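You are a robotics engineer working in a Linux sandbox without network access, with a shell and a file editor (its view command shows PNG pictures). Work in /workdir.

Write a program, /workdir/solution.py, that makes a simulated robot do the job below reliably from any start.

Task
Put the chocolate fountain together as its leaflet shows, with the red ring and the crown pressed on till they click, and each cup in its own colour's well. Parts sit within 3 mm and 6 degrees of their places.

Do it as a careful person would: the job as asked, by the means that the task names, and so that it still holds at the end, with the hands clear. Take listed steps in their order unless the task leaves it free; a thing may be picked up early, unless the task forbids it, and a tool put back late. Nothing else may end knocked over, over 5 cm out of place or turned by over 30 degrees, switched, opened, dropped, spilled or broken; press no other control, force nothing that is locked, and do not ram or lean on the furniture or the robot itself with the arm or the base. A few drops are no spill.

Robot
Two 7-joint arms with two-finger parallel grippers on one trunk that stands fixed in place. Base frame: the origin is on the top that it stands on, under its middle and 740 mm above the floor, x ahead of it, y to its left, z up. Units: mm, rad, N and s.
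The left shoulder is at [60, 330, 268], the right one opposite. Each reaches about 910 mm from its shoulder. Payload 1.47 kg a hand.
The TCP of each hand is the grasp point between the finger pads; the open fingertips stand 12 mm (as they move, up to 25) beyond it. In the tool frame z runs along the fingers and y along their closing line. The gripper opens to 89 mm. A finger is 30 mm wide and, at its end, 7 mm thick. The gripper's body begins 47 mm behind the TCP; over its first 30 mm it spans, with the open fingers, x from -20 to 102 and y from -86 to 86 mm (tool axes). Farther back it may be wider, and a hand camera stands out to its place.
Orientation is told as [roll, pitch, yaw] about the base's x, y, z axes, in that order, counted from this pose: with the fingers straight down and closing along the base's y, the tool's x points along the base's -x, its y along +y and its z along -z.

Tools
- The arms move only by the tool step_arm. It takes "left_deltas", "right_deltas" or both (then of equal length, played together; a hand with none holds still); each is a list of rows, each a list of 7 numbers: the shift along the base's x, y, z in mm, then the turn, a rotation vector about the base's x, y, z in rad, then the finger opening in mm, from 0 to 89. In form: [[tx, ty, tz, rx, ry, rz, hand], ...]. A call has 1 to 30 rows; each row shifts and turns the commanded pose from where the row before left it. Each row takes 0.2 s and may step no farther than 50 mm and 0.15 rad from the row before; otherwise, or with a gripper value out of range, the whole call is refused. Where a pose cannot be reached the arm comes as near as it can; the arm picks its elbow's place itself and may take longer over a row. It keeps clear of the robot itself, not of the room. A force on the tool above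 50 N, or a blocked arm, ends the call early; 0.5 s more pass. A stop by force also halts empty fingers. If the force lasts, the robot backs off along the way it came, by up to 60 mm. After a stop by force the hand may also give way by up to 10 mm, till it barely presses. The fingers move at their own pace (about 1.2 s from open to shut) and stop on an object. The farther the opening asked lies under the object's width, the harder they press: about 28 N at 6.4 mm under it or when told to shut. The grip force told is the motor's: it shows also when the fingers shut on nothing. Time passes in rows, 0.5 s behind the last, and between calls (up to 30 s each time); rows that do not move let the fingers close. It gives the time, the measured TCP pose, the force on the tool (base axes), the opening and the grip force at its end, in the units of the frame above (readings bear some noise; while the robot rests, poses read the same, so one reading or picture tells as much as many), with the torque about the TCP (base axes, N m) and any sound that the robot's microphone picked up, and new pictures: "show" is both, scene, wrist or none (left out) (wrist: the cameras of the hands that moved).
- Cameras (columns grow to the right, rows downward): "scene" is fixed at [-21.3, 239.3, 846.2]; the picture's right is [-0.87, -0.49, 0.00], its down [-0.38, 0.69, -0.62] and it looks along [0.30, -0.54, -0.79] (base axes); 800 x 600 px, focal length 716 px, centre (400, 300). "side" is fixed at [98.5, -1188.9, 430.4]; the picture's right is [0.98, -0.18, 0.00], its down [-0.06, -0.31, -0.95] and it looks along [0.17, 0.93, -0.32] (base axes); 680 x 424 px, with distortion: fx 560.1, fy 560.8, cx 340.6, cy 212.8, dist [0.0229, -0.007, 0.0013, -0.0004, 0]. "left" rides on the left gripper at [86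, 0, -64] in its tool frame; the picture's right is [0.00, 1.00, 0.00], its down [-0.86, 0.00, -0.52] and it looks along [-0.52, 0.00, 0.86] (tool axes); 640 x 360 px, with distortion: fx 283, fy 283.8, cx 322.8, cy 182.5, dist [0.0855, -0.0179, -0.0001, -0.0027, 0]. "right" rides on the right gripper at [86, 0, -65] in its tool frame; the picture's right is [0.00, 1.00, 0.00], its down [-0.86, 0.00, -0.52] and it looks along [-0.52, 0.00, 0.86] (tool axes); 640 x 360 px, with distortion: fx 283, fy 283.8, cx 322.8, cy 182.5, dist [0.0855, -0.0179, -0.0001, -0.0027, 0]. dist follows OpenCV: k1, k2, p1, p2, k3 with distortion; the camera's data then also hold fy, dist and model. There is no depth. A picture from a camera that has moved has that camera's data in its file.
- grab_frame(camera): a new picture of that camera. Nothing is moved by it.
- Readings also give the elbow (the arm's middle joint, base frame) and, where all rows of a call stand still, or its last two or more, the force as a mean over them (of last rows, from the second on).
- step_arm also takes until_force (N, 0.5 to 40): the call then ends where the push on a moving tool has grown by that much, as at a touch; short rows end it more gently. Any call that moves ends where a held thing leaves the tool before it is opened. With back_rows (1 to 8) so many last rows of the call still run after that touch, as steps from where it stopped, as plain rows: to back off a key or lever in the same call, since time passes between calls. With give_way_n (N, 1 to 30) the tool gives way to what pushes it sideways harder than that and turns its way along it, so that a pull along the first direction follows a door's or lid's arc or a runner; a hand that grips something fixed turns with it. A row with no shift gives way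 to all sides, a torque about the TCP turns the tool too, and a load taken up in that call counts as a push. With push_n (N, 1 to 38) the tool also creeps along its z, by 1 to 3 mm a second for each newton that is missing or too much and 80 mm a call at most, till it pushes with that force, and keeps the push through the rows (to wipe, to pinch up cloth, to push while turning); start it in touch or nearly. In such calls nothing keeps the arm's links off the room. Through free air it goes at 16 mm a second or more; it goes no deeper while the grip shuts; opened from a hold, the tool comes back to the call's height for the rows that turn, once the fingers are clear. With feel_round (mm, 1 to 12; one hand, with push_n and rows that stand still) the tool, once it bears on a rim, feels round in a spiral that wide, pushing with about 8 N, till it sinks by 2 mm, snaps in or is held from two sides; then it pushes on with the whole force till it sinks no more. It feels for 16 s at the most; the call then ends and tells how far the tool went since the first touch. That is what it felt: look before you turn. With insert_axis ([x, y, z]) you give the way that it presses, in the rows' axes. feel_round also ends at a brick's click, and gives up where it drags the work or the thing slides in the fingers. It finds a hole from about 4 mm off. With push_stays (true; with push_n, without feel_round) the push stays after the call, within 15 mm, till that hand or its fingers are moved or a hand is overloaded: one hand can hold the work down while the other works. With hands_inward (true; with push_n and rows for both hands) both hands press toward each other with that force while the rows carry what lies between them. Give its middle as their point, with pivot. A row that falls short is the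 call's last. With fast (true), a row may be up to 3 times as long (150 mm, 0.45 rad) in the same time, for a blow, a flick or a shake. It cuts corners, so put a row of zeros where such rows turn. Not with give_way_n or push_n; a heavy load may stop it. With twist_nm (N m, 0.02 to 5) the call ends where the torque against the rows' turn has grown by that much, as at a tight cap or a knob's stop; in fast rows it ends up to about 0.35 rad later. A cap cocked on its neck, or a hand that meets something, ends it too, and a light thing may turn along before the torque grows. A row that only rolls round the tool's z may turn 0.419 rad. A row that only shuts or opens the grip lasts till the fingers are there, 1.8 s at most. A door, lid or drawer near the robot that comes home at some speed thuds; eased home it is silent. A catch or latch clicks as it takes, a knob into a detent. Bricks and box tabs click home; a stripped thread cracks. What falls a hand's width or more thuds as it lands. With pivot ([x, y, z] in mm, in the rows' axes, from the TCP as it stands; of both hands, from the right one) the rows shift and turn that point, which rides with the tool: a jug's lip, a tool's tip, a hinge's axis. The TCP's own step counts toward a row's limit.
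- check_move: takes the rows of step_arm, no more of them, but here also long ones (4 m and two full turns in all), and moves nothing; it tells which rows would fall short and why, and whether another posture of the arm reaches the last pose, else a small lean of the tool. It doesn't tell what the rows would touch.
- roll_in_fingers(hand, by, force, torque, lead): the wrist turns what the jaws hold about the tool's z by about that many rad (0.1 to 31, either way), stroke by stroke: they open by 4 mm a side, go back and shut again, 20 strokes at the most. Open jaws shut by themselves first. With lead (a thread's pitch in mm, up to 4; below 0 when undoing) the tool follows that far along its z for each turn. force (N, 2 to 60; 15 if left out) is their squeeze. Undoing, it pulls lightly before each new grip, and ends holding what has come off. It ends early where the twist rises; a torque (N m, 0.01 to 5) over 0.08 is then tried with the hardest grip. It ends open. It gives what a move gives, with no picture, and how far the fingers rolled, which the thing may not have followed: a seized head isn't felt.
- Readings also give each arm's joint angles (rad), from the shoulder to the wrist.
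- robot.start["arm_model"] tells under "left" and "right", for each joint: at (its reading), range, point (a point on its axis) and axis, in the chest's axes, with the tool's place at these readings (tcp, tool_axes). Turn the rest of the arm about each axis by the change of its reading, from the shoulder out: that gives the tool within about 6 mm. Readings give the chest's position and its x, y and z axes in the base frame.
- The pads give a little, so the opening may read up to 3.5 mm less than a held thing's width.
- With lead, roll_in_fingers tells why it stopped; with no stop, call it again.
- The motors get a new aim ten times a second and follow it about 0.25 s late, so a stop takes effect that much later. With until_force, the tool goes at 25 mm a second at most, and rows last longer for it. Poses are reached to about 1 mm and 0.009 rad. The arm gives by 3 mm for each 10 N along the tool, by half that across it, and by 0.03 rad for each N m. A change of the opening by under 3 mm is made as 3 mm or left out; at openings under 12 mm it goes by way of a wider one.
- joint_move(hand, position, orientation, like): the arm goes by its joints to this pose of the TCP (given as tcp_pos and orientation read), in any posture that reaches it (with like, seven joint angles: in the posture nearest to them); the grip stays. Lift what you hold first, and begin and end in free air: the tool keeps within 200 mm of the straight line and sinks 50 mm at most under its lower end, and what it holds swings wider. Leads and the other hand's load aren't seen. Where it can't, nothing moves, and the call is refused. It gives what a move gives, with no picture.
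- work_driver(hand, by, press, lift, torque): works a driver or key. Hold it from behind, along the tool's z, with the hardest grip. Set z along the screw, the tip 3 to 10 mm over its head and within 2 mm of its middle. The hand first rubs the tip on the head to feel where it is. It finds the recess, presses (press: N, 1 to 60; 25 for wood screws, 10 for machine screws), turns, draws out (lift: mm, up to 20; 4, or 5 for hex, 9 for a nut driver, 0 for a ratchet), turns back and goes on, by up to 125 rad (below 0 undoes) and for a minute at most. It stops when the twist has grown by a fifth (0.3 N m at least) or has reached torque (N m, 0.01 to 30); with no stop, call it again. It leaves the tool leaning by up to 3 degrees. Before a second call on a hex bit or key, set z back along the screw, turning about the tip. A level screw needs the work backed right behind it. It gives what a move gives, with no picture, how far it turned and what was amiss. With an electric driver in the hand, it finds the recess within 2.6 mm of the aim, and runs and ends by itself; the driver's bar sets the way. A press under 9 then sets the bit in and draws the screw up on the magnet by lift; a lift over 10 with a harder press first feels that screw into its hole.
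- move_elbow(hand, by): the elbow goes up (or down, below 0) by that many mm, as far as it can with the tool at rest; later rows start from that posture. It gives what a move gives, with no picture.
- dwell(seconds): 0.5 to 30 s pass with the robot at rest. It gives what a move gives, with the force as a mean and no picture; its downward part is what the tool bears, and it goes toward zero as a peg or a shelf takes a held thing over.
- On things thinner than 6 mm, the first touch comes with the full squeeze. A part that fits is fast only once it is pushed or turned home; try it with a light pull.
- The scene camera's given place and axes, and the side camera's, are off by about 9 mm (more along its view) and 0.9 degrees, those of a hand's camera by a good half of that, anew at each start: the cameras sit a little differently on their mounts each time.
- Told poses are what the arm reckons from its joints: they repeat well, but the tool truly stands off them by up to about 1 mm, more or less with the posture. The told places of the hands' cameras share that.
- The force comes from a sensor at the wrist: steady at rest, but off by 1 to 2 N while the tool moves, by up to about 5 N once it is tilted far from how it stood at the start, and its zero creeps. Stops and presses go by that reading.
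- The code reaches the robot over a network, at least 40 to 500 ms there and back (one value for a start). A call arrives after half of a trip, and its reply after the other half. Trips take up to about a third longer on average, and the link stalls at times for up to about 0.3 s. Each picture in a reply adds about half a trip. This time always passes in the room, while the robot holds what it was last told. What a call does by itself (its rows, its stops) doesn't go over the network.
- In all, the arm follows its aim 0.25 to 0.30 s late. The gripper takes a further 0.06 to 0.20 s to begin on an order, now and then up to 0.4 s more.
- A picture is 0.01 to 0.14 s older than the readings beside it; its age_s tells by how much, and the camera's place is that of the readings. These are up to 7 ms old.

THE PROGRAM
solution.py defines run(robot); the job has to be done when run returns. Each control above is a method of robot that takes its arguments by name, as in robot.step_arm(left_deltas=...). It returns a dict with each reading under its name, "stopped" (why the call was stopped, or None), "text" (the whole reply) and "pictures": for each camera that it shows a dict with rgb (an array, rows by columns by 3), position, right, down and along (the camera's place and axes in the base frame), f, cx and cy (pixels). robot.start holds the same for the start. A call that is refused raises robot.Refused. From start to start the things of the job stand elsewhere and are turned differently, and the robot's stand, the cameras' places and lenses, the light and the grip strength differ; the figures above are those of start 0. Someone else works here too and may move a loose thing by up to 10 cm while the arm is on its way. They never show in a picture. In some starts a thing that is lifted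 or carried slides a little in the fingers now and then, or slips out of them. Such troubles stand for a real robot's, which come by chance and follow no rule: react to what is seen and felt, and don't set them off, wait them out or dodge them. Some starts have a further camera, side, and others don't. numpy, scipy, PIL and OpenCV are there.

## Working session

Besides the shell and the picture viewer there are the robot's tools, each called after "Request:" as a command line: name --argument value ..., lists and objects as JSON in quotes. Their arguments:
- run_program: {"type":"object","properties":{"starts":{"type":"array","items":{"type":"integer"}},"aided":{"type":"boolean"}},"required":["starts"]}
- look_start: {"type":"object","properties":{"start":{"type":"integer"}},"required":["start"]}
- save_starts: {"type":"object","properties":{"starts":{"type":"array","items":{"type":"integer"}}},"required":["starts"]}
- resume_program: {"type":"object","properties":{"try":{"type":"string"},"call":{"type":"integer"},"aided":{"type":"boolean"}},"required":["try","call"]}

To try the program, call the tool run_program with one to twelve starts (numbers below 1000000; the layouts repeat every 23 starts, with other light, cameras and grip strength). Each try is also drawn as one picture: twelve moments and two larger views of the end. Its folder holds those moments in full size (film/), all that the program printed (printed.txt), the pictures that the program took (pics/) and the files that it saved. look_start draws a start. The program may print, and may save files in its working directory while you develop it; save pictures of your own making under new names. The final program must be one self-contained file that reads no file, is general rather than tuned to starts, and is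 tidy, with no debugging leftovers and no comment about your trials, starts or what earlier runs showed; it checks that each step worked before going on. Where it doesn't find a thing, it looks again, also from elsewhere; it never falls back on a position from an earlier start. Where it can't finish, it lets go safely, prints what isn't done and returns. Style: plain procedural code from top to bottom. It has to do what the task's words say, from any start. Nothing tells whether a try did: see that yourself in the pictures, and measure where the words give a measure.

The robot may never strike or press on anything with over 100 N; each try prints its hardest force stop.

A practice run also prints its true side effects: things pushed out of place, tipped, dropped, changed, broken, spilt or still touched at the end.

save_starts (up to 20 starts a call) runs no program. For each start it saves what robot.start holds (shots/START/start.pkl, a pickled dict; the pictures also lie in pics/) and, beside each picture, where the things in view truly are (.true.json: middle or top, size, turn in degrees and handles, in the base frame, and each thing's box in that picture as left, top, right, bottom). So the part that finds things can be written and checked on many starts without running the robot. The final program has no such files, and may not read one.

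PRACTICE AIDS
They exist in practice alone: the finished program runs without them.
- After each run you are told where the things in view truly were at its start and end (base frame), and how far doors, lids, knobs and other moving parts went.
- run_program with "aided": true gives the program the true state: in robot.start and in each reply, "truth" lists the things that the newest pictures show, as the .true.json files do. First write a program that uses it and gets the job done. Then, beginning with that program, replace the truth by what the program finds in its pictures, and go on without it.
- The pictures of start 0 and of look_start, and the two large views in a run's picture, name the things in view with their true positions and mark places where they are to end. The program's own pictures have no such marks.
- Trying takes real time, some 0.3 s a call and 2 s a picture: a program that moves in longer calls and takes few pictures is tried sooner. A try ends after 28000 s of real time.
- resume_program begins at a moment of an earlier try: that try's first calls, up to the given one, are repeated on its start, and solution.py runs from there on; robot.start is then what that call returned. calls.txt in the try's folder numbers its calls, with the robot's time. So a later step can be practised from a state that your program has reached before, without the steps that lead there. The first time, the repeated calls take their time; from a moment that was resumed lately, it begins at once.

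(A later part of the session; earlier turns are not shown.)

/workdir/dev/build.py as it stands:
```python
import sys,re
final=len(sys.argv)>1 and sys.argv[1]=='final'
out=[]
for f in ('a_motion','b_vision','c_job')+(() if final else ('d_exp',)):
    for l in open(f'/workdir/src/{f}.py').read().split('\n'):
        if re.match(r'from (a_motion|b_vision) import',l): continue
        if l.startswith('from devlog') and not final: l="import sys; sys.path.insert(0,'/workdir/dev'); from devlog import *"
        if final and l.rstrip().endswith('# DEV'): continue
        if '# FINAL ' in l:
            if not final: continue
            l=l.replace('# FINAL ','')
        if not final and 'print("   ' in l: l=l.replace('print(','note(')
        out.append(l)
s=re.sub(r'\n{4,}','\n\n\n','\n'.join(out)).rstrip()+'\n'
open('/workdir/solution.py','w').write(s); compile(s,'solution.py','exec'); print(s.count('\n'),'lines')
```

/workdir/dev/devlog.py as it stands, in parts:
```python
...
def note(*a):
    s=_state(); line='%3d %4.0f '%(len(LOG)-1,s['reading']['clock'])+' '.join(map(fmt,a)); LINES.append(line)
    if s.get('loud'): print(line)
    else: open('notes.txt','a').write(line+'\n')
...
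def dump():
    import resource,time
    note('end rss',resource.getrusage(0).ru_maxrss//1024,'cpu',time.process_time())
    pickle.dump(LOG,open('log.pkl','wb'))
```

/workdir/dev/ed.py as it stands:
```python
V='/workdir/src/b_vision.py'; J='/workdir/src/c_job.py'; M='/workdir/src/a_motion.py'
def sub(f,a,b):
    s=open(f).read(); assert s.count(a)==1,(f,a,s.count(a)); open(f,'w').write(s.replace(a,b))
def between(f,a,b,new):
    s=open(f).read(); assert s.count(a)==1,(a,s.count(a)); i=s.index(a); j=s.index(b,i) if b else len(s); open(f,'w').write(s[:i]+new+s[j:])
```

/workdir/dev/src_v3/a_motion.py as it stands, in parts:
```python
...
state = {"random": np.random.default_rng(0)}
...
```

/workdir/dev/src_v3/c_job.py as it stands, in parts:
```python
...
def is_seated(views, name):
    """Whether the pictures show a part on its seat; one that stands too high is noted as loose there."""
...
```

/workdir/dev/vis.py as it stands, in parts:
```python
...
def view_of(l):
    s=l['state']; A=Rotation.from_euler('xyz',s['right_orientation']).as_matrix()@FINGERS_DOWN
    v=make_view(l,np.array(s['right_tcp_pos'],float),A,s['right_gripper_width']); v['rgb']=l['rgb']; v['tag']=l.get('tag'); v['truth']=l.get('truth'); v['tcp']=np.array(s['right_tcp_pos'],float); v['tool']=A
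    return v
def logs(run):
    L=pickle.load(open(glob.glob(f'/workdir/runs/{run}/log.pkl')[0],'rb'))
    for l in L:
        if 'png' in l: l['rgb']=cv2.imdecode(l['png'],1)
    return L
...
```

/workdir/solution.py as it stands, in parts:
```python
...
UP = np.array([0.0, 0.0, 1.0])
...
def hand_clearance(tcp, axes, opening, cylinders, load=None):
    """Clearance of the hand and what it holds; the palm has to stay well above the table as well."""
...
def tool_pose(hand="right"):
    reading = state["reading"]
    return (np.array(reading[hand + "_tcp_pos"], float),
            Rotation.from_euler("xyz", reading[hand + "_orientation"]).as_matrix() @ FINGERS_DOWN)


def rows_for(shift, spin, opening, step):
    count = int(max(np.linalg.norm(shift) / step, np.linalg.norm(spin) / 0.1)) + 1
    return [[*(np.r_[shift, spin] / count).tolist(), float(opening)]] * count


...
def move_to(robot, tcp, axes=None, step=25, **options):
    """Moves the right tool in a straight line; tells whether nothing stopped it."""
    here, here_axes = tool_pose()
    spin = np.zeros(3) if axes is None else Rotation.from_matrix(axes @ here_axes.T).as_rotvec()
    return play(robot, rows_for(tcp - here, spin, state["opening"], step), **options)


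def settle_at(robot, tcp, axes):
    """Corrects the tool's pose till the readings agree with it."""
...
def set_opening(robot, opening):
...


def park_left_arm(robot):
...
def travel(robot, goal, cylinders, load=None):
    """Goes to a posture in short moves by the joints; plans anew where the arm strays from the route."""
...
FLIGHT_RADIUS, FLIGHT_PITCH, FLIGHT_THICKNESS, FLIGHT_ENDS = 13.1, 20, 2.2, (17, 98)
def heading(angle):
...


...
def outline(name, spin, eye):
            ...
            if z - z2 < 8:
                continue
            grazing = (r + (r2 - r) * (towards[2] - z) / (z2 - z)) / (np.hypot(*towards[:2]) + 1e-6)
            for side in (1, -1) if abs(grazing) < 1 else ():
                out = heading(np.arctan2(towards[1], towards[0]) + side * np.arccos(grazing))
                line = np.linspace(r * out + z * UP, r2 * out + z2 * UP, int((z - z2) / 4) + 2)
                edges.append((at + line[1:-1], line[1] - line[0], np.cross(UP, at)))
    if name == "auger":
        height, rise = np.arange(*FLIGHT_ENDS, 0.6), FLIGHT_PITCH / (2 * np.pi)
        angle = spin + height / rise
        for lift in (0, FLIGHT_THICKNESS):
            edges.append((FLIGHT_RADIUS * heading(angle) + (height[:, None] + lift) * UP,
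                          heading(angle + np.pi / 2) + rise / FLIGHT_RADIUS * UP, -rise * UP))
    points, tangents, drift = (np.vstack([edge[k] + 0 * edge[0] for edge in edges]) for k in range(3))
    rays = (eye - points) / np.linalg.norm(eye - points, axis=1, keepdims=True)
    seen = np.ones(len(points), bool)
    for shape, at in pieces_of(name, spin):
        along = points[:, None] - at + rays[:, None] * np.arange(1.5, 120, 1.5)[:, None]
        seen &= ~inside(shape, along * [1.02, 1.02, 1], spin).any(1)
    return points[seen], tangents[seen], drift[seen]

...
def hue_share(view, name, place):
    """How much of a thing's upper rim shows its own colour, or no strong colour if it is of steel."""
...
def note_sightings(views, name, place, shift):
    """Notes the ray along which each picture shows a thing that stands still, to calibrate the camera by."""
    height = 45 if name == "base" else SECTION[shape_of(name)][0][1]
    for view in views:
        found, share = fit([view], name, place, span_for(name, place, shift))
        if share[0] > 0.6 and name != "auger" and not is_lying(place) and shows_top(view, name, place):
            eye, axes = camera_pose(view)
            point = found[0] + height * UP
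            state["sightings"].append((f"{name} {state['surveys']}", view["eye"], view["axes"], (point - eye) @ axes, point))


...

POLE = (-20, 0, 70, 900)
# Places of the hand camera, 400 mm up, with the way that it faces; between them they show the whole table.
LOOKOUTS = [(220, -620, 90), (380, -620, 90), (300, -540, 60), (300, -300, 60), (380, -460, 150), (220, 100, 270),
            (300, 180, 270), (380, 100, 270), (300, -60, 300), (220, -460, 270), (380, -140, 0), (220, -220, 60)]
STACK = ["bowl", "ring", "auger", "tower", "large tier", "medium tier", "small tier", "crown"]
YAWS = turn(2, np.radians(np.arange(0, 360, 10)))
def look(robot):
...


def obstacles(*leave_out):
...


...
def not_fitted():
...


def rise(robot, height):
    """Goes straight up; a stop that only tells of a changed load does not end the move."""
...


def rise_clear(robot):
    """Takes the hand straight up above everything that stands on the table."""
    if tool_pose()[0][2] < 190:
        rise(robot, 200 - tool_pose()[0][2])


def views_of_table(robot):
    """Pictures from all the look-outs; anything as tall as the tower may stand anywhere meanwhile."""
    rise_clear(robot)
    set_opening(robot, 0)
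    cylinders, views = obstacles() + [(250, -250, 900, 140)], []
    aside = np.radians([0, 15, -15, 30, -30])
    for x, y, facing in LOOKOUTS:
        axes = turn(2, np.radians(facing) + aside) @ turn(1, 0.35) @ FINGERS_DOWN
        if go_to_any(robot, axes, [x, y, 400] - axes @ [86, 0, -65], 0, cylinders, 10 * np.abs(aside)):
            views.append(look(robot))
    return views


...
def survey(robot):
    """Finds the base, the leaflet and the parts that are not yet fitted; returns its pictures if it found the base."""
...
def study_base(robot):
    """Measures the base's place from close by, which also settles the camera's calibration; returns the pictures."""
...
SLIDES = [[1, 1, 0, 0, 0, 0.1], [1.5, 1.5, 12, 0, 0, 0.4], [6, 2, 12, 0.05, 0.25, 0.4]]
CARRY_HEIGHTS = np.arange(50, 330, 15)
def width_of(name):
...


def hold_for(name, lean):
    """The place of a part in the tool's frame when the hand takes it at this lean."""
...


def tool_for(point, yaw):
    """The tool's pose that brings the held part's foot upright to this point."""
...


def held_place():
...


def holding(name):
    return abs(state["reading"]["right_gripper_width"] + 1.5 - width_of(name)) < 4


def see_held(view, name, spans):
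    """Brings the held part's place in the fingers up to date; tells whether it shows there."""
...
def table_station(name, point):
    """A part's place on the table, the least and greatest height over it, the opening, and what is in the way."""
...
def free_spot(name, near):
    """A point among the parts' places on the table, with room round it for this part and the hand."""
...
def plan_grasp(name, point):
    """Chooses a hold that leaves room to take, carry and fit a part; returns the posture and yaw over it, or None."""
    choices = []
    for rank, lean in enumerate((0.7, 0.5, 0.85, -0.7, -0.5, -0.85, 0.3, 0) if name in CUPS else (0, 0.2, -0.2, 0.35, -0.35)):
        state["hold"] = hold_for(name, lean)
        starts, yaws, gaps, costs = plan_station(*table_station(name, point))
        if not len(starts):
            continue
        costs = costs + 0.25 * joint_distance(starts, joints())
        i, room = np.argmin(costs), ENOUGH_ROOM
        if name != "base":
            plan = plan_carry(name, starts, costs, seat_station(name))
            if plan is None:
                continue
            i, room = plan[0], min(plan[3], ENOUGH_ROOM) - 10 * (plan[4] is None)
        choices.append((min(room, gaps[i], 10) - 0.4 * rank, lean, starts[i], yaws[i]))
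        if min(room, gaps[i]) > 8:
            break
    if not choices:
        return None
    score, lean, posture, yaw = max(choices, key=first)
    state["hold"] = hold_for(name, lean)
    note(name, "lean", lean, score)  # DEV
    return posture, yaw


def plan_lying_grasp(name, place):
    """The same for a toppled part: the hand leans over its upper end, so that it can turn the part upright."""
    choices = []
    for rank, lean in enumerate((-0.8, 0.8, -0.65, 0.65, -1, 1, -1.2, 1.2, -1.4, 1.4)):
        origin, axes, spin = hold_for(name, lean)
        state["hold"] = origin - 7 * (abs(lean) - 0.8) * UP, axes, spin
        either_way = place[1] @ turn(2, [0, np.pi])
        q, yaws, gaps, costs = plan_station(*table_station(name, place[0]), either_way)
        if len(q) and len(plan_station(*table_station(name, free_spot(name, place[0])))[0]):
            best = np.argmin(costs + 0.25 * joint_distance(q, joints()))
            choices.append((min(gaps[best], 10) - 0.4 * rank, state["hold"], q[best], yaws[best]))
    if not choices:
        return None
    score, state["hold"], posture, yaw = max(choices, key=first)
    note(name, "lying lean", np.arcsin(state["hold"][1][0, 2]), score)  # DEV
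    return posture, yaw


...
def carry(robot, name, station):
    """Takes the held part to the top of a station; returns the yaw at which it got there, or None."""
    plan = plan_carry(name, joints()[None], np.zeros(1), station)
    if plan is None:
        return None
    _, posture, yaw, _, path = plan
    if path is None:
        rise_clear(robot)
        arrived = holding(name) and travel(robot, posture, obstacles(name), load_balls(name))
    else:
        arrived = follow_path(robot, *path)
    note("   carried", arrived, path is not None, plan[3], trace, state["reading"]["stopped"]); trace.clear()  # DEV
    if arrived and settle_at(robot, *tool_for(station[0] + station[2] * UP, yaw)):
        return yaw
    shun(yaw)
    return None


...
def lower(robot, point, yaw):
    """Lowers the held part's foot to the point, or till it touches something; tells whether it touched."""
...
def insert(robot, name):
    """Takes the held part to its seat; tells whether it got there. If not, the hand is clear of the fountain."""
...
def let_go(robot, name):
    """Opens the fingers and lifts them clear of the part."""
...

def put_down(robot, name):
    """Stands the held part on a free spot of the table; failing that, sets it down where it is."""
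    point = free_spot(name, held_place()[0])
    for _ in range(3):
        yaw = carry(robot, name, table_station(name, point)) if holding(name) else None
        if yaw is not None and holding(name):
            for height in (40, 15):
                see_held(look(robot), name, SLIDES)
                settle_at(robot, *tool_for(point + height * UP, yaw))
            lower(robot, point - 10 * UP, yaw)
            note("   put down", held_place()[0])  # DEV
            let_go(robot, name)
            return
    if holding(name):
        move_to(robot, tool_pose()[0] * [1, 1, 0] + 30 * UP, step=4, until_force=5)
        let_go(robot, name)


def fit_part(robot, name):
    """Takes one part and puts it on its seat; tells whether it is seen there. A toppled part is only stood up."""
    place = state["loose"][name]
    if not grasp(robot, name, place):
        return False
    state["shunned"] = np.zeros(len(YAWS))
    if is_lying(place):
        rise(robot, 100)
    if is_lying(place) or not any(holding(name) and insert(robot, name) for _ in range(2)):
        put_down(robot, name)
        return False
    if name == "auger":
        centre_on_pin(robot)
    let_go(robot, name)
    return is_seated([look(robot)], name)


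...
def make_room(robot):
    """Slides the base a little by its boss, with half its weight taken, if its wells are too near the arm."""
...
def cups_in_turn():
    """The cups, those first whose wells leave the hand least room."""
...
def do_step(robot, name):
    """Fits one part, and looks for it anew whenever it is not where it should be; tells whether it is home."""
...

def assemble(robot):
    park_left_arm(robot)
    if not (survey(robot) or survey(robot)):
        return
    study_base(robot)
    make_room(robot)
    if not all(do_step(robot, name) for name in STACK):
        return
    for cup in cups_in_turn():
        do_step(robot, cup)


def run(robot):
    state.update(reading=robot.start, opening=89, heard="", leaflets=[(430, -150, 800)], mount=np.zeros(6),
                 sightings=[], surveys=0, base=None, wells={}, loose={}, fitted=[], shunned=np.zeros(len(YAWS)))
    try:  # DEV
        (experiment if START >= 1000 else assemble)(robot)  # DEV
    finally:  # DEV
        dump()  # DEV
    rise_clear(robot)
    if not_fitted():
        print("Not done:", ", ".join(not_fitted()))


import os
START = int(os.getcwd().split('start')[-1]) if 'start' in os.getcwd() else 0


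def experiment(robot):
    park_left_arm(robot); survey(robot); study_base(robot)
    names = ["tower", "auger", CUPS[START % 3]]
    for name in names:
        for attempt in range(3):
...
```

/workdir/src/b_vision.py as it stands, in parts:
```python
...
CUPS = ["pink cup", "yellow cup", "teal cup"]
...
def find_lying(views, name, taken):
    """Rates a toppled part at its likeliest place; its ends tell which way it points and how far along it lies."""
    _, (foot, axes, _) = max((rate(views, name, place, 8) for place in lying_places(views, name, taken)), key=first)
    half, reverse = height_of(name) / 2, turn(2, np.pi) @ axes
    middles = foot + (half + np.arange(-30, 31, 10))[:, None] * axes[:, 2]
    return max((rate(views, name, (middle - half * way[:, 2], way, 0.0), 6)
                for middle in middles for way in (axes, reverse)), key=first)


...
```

```bash
cd /workdir/dev && python3 - <<'E'
from ed import *
sub(V,"np.arange(-30, 31, 10)","np.arange(-40, 41, 10)")
E
cat > t12.py <<'E'
from vis import *
import c_job as C
C.note=lambda *a: out.append(' '.join(np.array2string(np.asarray(x),precision=2,suppress_small=True) if not isinstance(x,str) else '' for x in a))
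for run in sys.argv[1:]:
    L=logs(run); idx=[i for i,l in enumerate(L) if l['tag'] in('views_of_table','views_of_fountain')]
    for g in np.split(idx,np.nonzero(np.diff(idx)>1)[0]+1):
        if len(g)<13: continue
        g=list(g)[-15:]; mem=L[min(g[-1]+1,len(L)-1)]['mem']; state.update(mem); views=[view_of(L[i]) for i in g]
        if len(state['fitted'])<8: continue
        print(run,g[0],state['fitted'][8:])
        for n in CUPS+['crown']:
            out=[]; r=[C.is_seated(v,n) for v in (views[-3:],views)]; print('   ',n,r,out)
E
python3 t12.py 023_start76 021_start55; grep -n -i "left the tool" ../runs/023_start74/calls.txt | cut -c1-300; head -c 600 ../runs/023_start74/calls.txt
```

```text
023_start76 90 ['teal cup']
    pink cup [np.False_, np.False_] [' 0.79 [ -0.5   -0.14 -20.23]', ' 0.78 [  0.03   0.3  -23.46]']
    yellow cup [np.False_, np.False_] [' 0.87 [ -0.62  -0.2  -15.97]', ' 0.96 [ -0.     0.15 -24.56]']
    teal cup [np.True_, np.True_] [' 0.87 [ 0.67 -0.26 -0.36]', ' 0.98 [ 0.53 -0.08 -0.69]']
    crown [np.True_, np.True_] [' 0.77 [0.03 0.17 0.28]', ' 0.83 [ 0.1   0.37 -0.13]']
021_start55 126 ['pink cup', 'yellow cup']
    pink cup [np.True_, np.True_] [' 0.89 [ 0.07 -0.63 -0.38]', ' 0.96 [-0.08 -0.58 -0.09]']
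    yellow cup [np.True_, np.True_] [' 0.88 [0.83 0.12 0.19]', ' 0.98 [ 0.72 -0.03 -0.1 ]']
    teal cup [np.False_, np.False_] [' 0.88 [  0.01   0.39 -17.59]', ' 0.87 [ -0.42  -0.24 -22.18]']
    crown [np.True_, np.True_] [' 0.72 [ 0.49  0.14 -0.51]', ' 0.85 [ 0.4   0.21 -0.32]']
1 3.5 s step_arm
2 5.6 s step_arm
3 8.6 s joint_move
4 9.5 s step_arm
5 11.9 s joint_move
6 13.6 s step_arm
7 15.3 s joint_move
8 16.2 s step_arm
9 17.9 s joint_move
10 18.9 s step_arm
11 22.2 s joint_move
12 23.1 s step_arm
13 25.1 s joint_move
14 26.8 s joint_move
15 27.8 s step_arm
16 30.0 s joint_move
17 31.7 s step_arm
18 33.2 s joint_move
19 34.1 s step_arm
20 36.0 s joint_move
21 36.9 s step_arm
22 39.3 s joint_move
23 41.7 s joint_move
24 42.6 s step_arm
25 44.4 s joint_move
26 46.2 s joint_move
27 47.9 s joint_move
28 49.8 s joint_move
29 50.7 s step_arm
30 52.5 s joint_move
31 53.4 s
```

```bash
cd /workdir/dev && python3 - <<'E'
from ed import *
sub(J,'''def rise_clear(robot):
    """Takes the hand straight up above everything that stands on the table."""
    if tool_pose()[0][2] < 190:
        rise(robot, 200 - tool_pose()[0][2])
''','''def rise_clear(robot, level=200):
    """Takes the hand straight up above everything that stands on the table."""
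    if tool_pose()[0][2] < level - 10:
        rise(robot, level - tool_pose()[0][2])
''')
sub(J,'''    """Pictures from all the look-outs; anything as tall as the tower may stand anywhere meanwhile."""
    rise_clear(robot)
    set_opening(robot, 0)
    cylinders, views = obstacles() + [(250, -250, 900, 140)], []
    aside = np.radians([0, 15, -15, 30, -30])
''','''    """Pictures from all the look-outs, shifted anew each time; parts as tall as the tower may stand anywhere."""
    rise_clear(robot)
    set_opening(robot, 0)
    cylinders, views = obstacles() + [(250, -250, 900, 140)], []
    aside, shift = np.radians([0, 15, -15, 30, -30]), 30 * min(state["surveys"], 1) * heading(2.4 * state["surveys"])
''')
sub(J,"[x, y, 400] - axes @ [86, 0, -65], 0,","shift + [x, y, 400] - axes @ CAMERA, 0,")
sub(J,'''POLE = (-20, 0, 70, 900)
''','''POLE = (-20, 0, 70, 900)
CAMERA = np.array([86, 0, -65])
''')
sub(J,'''def holding(name):
''','''def gripping():
    return state["opening"] > 0 and state["reading"]["right_finger_force"] > 5


def holding(name):
''')
sub(J,"arrived = holding(name) and travel(","arrived = gripping() and travel(")
between(J,"def put_down(robot, name):","def fit_part(",'''def set_down_here(robot):
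    """Lowers whatever is in the fingers till it rests on something, and lets it go."""
    if gripping():
        move_to(robot, tool_pose()[0] * [1, 1, 0] + 25 * UP, step=4, until_force=5)
        set_opening(robot, min(state["reading"]["right_gripper_width"] + 10, 89))
        rise(robot, 100)


def put_down(robot, name):
    """Stands the held part on a free spot of the table; failing that, sets it down where it is."""
    point = free_spot(name, held_place()[0])
    for _ in range(3):
        yaw = carry(robot, name, table_station(name, point)) if gripping() else None
        if yaw is not None and gripping():
            for height in (40, 15):
                see_held(look(robot), name, SLIDES)
                settle_at(robot, *tool_for(point + height * UP, yaw))
            lower(robot, point - 10 * UP, yaw)
            note("   put down", held_place()[0])  # DEV
            let_go(robot, name)
            return
    set_down_here(robot)


''')
between(J,"def assemble(robot):",None,'''def assemble(robot):
    park_left_arm(robot)
    if not any(survey(robot) for _ in range(3)):
        print("The fountain's base was not found")
        return
    study_base(robot)
    make_room(robot)
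    for name in STACK:
        if not do_step(robot, name):
            return
    placed = [cup for cup in cups_in_turn() if do_step(robot, cup)]
    views = study_base(robot)
    for cup in placed:
        if not is_seated(views, cup):
            state["fitted"].remove(cup)
            do_step(robot, cup)


def run(robot):
    state.update(reading=robot.start, opening=89, heard="", leaflets=[(430, -150, 800)], mount=np.zeros(6),
                 sightings=[], surveys=0, base=None, wells={}, loose={}, fitted=[], shunned=np.zeros(len(YAWS)))
    try:
        (experiment if START >= 1000 else assemble)(robot)  # DEV
        # FINAL assemble(robot)
    except robot.Refused as refusal:
        print("A move was refused:", refusal)
        set_down_here(robot)
    finally:  # DEV
        dump()  # DEV
    rise_clear(robot, 340)
    print("Not done: " + ", ".join(not_fitted()) if not_fitted() else "All parts are seen in their places")
''')
sub(J,'''    score, lean, posture, yaw = max(choices, key=first)
    state["hold"] = hold_for(name, lean)
    note(name, "lean", lean, score)  # DEV''','''    _, lean, posture, yaw = max(choices, key=first)
    state["hold"] = hold_for(name, lean)
    note(name, "lean", lean, _)  # DEV''')
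sub(J,'''    score, state["hold"], posture, yaw = max(choices, key=first)
    note(name, "lying lean", np.arcsin(state["hold"][1][0, 2]), score)  # DEV''','''    _, state["hold"], posture, yaw = max(choices, key=first)
    note(name, "lying lean", np.arcsin(state["hold"][1][0, 2]), _)  # DEV''')
E
python3 build.py final; cd ..; awk 'length>120{print FILENAME": "FNR": "$0}' solution.py
python3 - <<'E'
import sys; sys.path.insert(0,'/workdir/dev')
from vis import *
for run in ('023_start74','023_start76','023_start1003'):
    L=logs(run); print(run,[(l['tag'][:6],l['state']['right_finger_force']) for l in L if l['tag'] not in('views_of_table','views_of_fountain')])
E
```

```text
1527 lines
solution.py: 91:     """The postures once the tool has gone on to these poses with the least motion of the joints, and which got there."""
solution.py: 725:     return np.mean(sorted(share * min(0.4 + hue_share(view, name, place), 1) for view, share in zip(views, shares))[-2:] or 0)
solution.py: 753:             state["sightings"].append((f"{name} {state['surveys']}", view["eye"], view["axes"], (point - eye) @ axes, point))
solution.py: 1075:     """Postures and tool poses that take a part upright and low from one posture to another, over bare table for choice."""
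solution.py: 1088:         gaps = hand_clearance(tcp[:, None] + CARRY_HEIGHTS[:, None] * UP, axes[:, None], width_of(name), cylinders, load)
solution.py: 1123:     for rank, lean in enumerate((0.7, 0.5, 0.85, -0.7, -0.5, -0.85, 0.3, 0) if name in CUPS else (0, 0.2, -0.2, 0.35, -0.35)):
solution.py: 1167:             rows += rows_for(tcp[k] - here, Rotation.from_matrix(axes[k] @ here_axes.T).as_rotvec(), state["opening"], 20)
solution.py: 1327:     """Presses on a seated part's upper rim with the ends of the fingers, each time from another side, till it clicks."""
023_start74 [('go_dow', 0.1), ('go_dow', 0.0), ('grasp', 24.3), ('insert', 24.4), ('insert', 24.7), ('fit_pa', 0.1), ('go_dow', 0.1), ('go_dow', 0.0), ('grasp', 24.0), ('insert', 23.3), ('insert', 23.9), ('fit_pa', 0.0), ('press_', 0.0), ('go_dow', 0.1), ('go_dow', 0.1), ('grasp', 27.4), ('insert', 27.7), ('insert', 27.8), ('fit_pa', 0.1), ('go_dow', 0.0), ('go_dow', 0.1), ('grasp', 24.4), ('insert', 24.7), ('insert', 24.4), ('fit_pa', 0.1), ('go_dow', 0.1), ('go_dow', 0.0), ('grasp', 23.8), ('go_dow', 0.1), ('go_dow', 0.2), ('grasp', 27.3), ('insert', 27.3), ('insert', 27.2), ('fit_pa', 0.0), ('go_dow', 0.1), ('go_dow', 0.1), ('grasp', 23.1), ('insert', 23.1), ('insert', 23.7), ('fit_pa', 0.0), ('go_dow', 0.1), ('go_dow', 0.2), ('grasp', 24.7), ('go_dow', 0.0), ('go_dow', 0.0), ('grasp', 22.1), ('insert', 22.3), ('insert', 23.1), ('fit_pa', 0.0), ('go_dow', 0.0), ('go_dow', 0.1), ('grasp', 22.6), ('insert', 22.9), ('insert', 22.9), ('fit_pa', 0.0), ('press_', 0.0), ('go_dow', 0.0), ('go_dow', 0.1), ('grasp', 25.7), ('insert', 25.1), ('insert', 26.1), ('fit_pa', 0.0), ('go_dow', 0.1), ('go_dow', 0.2), ('grasp', 25.6), ('insert', 25.5), ('insert', 26.5), ('fit_pa', 0.1), ('go_dow', 0.0), ('go_dow', 0.0), ('grasp',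 26.4), ('insert', 25.7), ('insert', 25.9), ('fit_pa', 0.0)]
023_start76 [('go_dow', 0.0), ('go_dow', 0.1), ('go_dow', 0.1), ('go_dow', 0.1), ('grasp', 24.6), ('insert', 25.4), ('insert', 24.7), ('fit_pa', 0.0), ('go_dow', 0.1), ('go_dow', 0.1), ('grasp', 27.5), ('insert', 25.6), ('insert', 25.8), ('fit_pa', 0.0), ('go_dow', 0.2), ('go_dow', 0.0), ('grasp', 23.8), ('insert', 23.5), ('insert', 23.7), ('fit_pa', 0.1), ('go_dow', 0.0), ('go_dow', 0.0), ('grasp', 27.4), ('insert', 27.4), ('insert', 26.9), ('fit_pa', 0.1), ('go_dow', 0.1), ('go_dow', 0.0), ('grasp', 27.5), ('insert', 27.7), ('insert', 27.3), ('fit_pa', 0.1), ('go_dow', 0.0), ('go_dow', 0.1), ('grasp', 26.6), ('insert', 27.1), ('insert', 26.9), ('fit_pa', 0.1), ('go_dow', 0.1), ('go_dow', 0.0), ('grasp', 25.0), ('insert', 24.7), ('insert', 24.1), ('fit_pa', 0.1), ('go_dow', 0.1), ('go_dow', 0.0), ('grasp', 27.2), ('insert', 26.4), ('insert', 27.4), ('fit_pa', 0.1), ('press_', 0.0), ('go_dow', 0.1), ('go_dow', 0.0), ('grasp', 25.6), ('insert', 25.7), ('insert', 25.3), ('fit_pa', 0.0), ('go_dow', 0.1), ('go_dow', 0.2), ('grasp', 25.6), ('go_dow', 0.1), ('go_dow', 0.0), ('grasp', 25.9), ('insert', 26.0), ('insert', 25.6), ('fit_pa', 0.0), ('go_dow', 0.0), ('go_dow', 0.1), ('grasp', 22.7), ('insert', 22.3), ('insert', 22.6), ('fit_pa', 0.0)]
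023_start1003 [('go_dow', 0.0), ('go_dow', 0.2), ('grasp', 22.3), ('go_dow', 0.1), ('go_dow', 0.1), ('grasp', 24.7), ('go_dow', 0.1), ('go_dow', 0.2), ('grasp', 17.1), ('put_do', 16.9), ('put_do', 17.2)]
```

```bash
cd /workdir/dev && python3 - <<'E'
from ed import *
sub(J,'''    return state["opening"] > 0 and state["reading"]["right_finger_force"] > 5
''','''    """Whether anything at all is squeezed between the fingers."""
    reading = state["reading"]
    return reading["right_finger_force"] > 5 and reading["right_gripper_width"] > state["opening"] + 1
''')
sub(M,'''"""The postures once the tool has gone on to these poses with the least motion of the joints, and which got there."""''','''"""The postures once the tool has gone on to these poses with least motion of the joints, and which got there."""''')
sub(V,'''    return np.mean(sorted(share * min(0.4 + hue_share(view, name, place), 1) for view, share in zip(views, shares))[-2:] or 0)
''','''    scores = sorted(share * min(0.4 + hue_share(view, name, place), 1) for view, share in zip(views, shares))
    return np.mean(scores[-2:]) if scores else 0
''')
sub(V,'''            point = found[0] + height * UP
            state["sightings"].append((f"{name} {state['surveys']}", view["eye"], view["axes"], (point - eye) @ axes, point))
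''','''            point, key = found[0] + height * UP, f"{name} {state['surveys']}"
            state["sightings"].append((key, view["eye"], view["axes"], (point - eye) @ axes, point))
''')
sub(J,'''"""Postures and tool poses that take a part upright and low from one posture to another, over bare table for choice."""''','''"""Postures and tool poses that take a part upright and low between two postures, over bare table for choice."""''')
sub(J,'''        gaps = hand_clearance(tcp[:, None] + CARRY_HEIGHTS[:, None] * UP, axes[:, None], width_of(name), cylinders, load)
''','''        raised = tcp[:, None] + CARRY_HEIGHTS[:, None] * UP
        gaps = hand_clearance(raised, axes[:, None], width_of(name), cylinders, load)
''')
sub(J,'''    choices = []
    for rank, lean in enumerate((0.7, 0.5, 0.85, -0.7, -0.5, -0.85, 0.3, 0) if name in CUPS else (0, 0.2, -0.2, 0.35, -0.35)):
''','''    leans = (0.7, 0.5, 0.85, -0.7, -0.5, -0.85, 0.3, 0) if name in CUPS else (0, 0.2, -0.2, 0.35, -0.35)
    choices = []
    for rank, lean in enumerate(leans):
''')
sub(J,'''            rows += rows_for(tcp[k] - here, Rotation.from_matrix(axes[k] @ here_axes.T).as_rotvec(), state["opening"], 20)
''','''            spin = Rotation.from_matrix(axes[k] @ here_axes.T).as_rotvec()
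            rows += rows_for(tcp[k] - here, spin, state["opening"], 20)
''')
sub(J,'''"""Presses on a seated part's upper rim with the ends of the fingers, each time from another side, till it clicks."""''','''"""Presses on a seated part's upper rim with the fingertips, each time from another side, till it clicks."""''')
E
cat > lint.py <<'E'
import ast,builtins,re
s=open('/workdir/solution.py').read(); t=ast.parse(s)
for i,l in enumerate(s.split('\n'),1):
    if len(l)>120: print('long',i,l)
    if re.search(r'DEV|FINAL|\bnote\(|\btrace\b|\brecord\(|\bsys\b|open\(|START',l): print('dev?',i,l)
top=set(dir(builtins))
for n in t.body:
    if isinstance(n,ast.FunctionDef): top.add(n.name)
    elif isinstance(n,(ast.Import,ast.ImportFrom)): top|={a.asname or a.name for a in n.names}
    else: top|={x.id for x in ast.walk(n) if isinstance(x,ast.Name) and isinstance(x.ctx,ast.Store)}
loads={x.id for x in ast.walk(t) if isinstance(x,ast.Name) and isinstance(x.ctx,ast.Load)}
print('unused top',sorted(top-loads-set(dir(builtins))))
for n in t.body:
    if isinstance(n,ast.FunctionDef):
        st={x.id for x in ast.walk(n) if isinstance(x,ast.Name) and isinstance(x.ctx,ast.Store)}|{x.arg for x in ast.walk(n) if isinstance(x,ast.arg)}|{x.name for x in ast.walk(n) if isinstance(x,(ast.FunctionDef,ast.ExceptHandler)) and x is not n and x.name}
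        ld={x.id for x in ast.walk(n) if isinstance(x,ast.Name) and isinstance(x.ctx,ast.Load)}
        if ld-st-top: print('undefined',n.name,ld-st-top)
        if st-ld-{'_'}: print('unused',n.name,st-ld-{'_'})
        sh=(st&top)-set(dir(builtins))-{'_','link','a','b','radius','point'}
        if sh: print('shadows',n.name,sh)
E
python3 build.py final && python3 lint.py
```

```text
1533 lines
unused top ['run']
shadows outline {'rise'}
```

```bash
cd /workdir/dev && python3 - <<'E'
from ed import *
sub(V,'''        height, rise = np.arange(*FLIGHT_ENDS, 0.6), FLIGHT_PITCH / (2 * np.pi)
        angle = spin + height / rise
''','''        height, climb = np.arange(*FLIGHT_ENDS, 0.6), FLIGHT_PITCH / (2 * np.pi)
        angle = spin + height / climb
''')
sub(V,"+ rise / FLIGHT_RADIUS * UP, -rise * UP))","+ climb / FLIGHT_RADIUS * UP, -climb * UP))")
E
python3 build.py final && python3 lint.py && cp ../solution.py final_v4.py
```

```text
1533 lines
unused top ['run']
```

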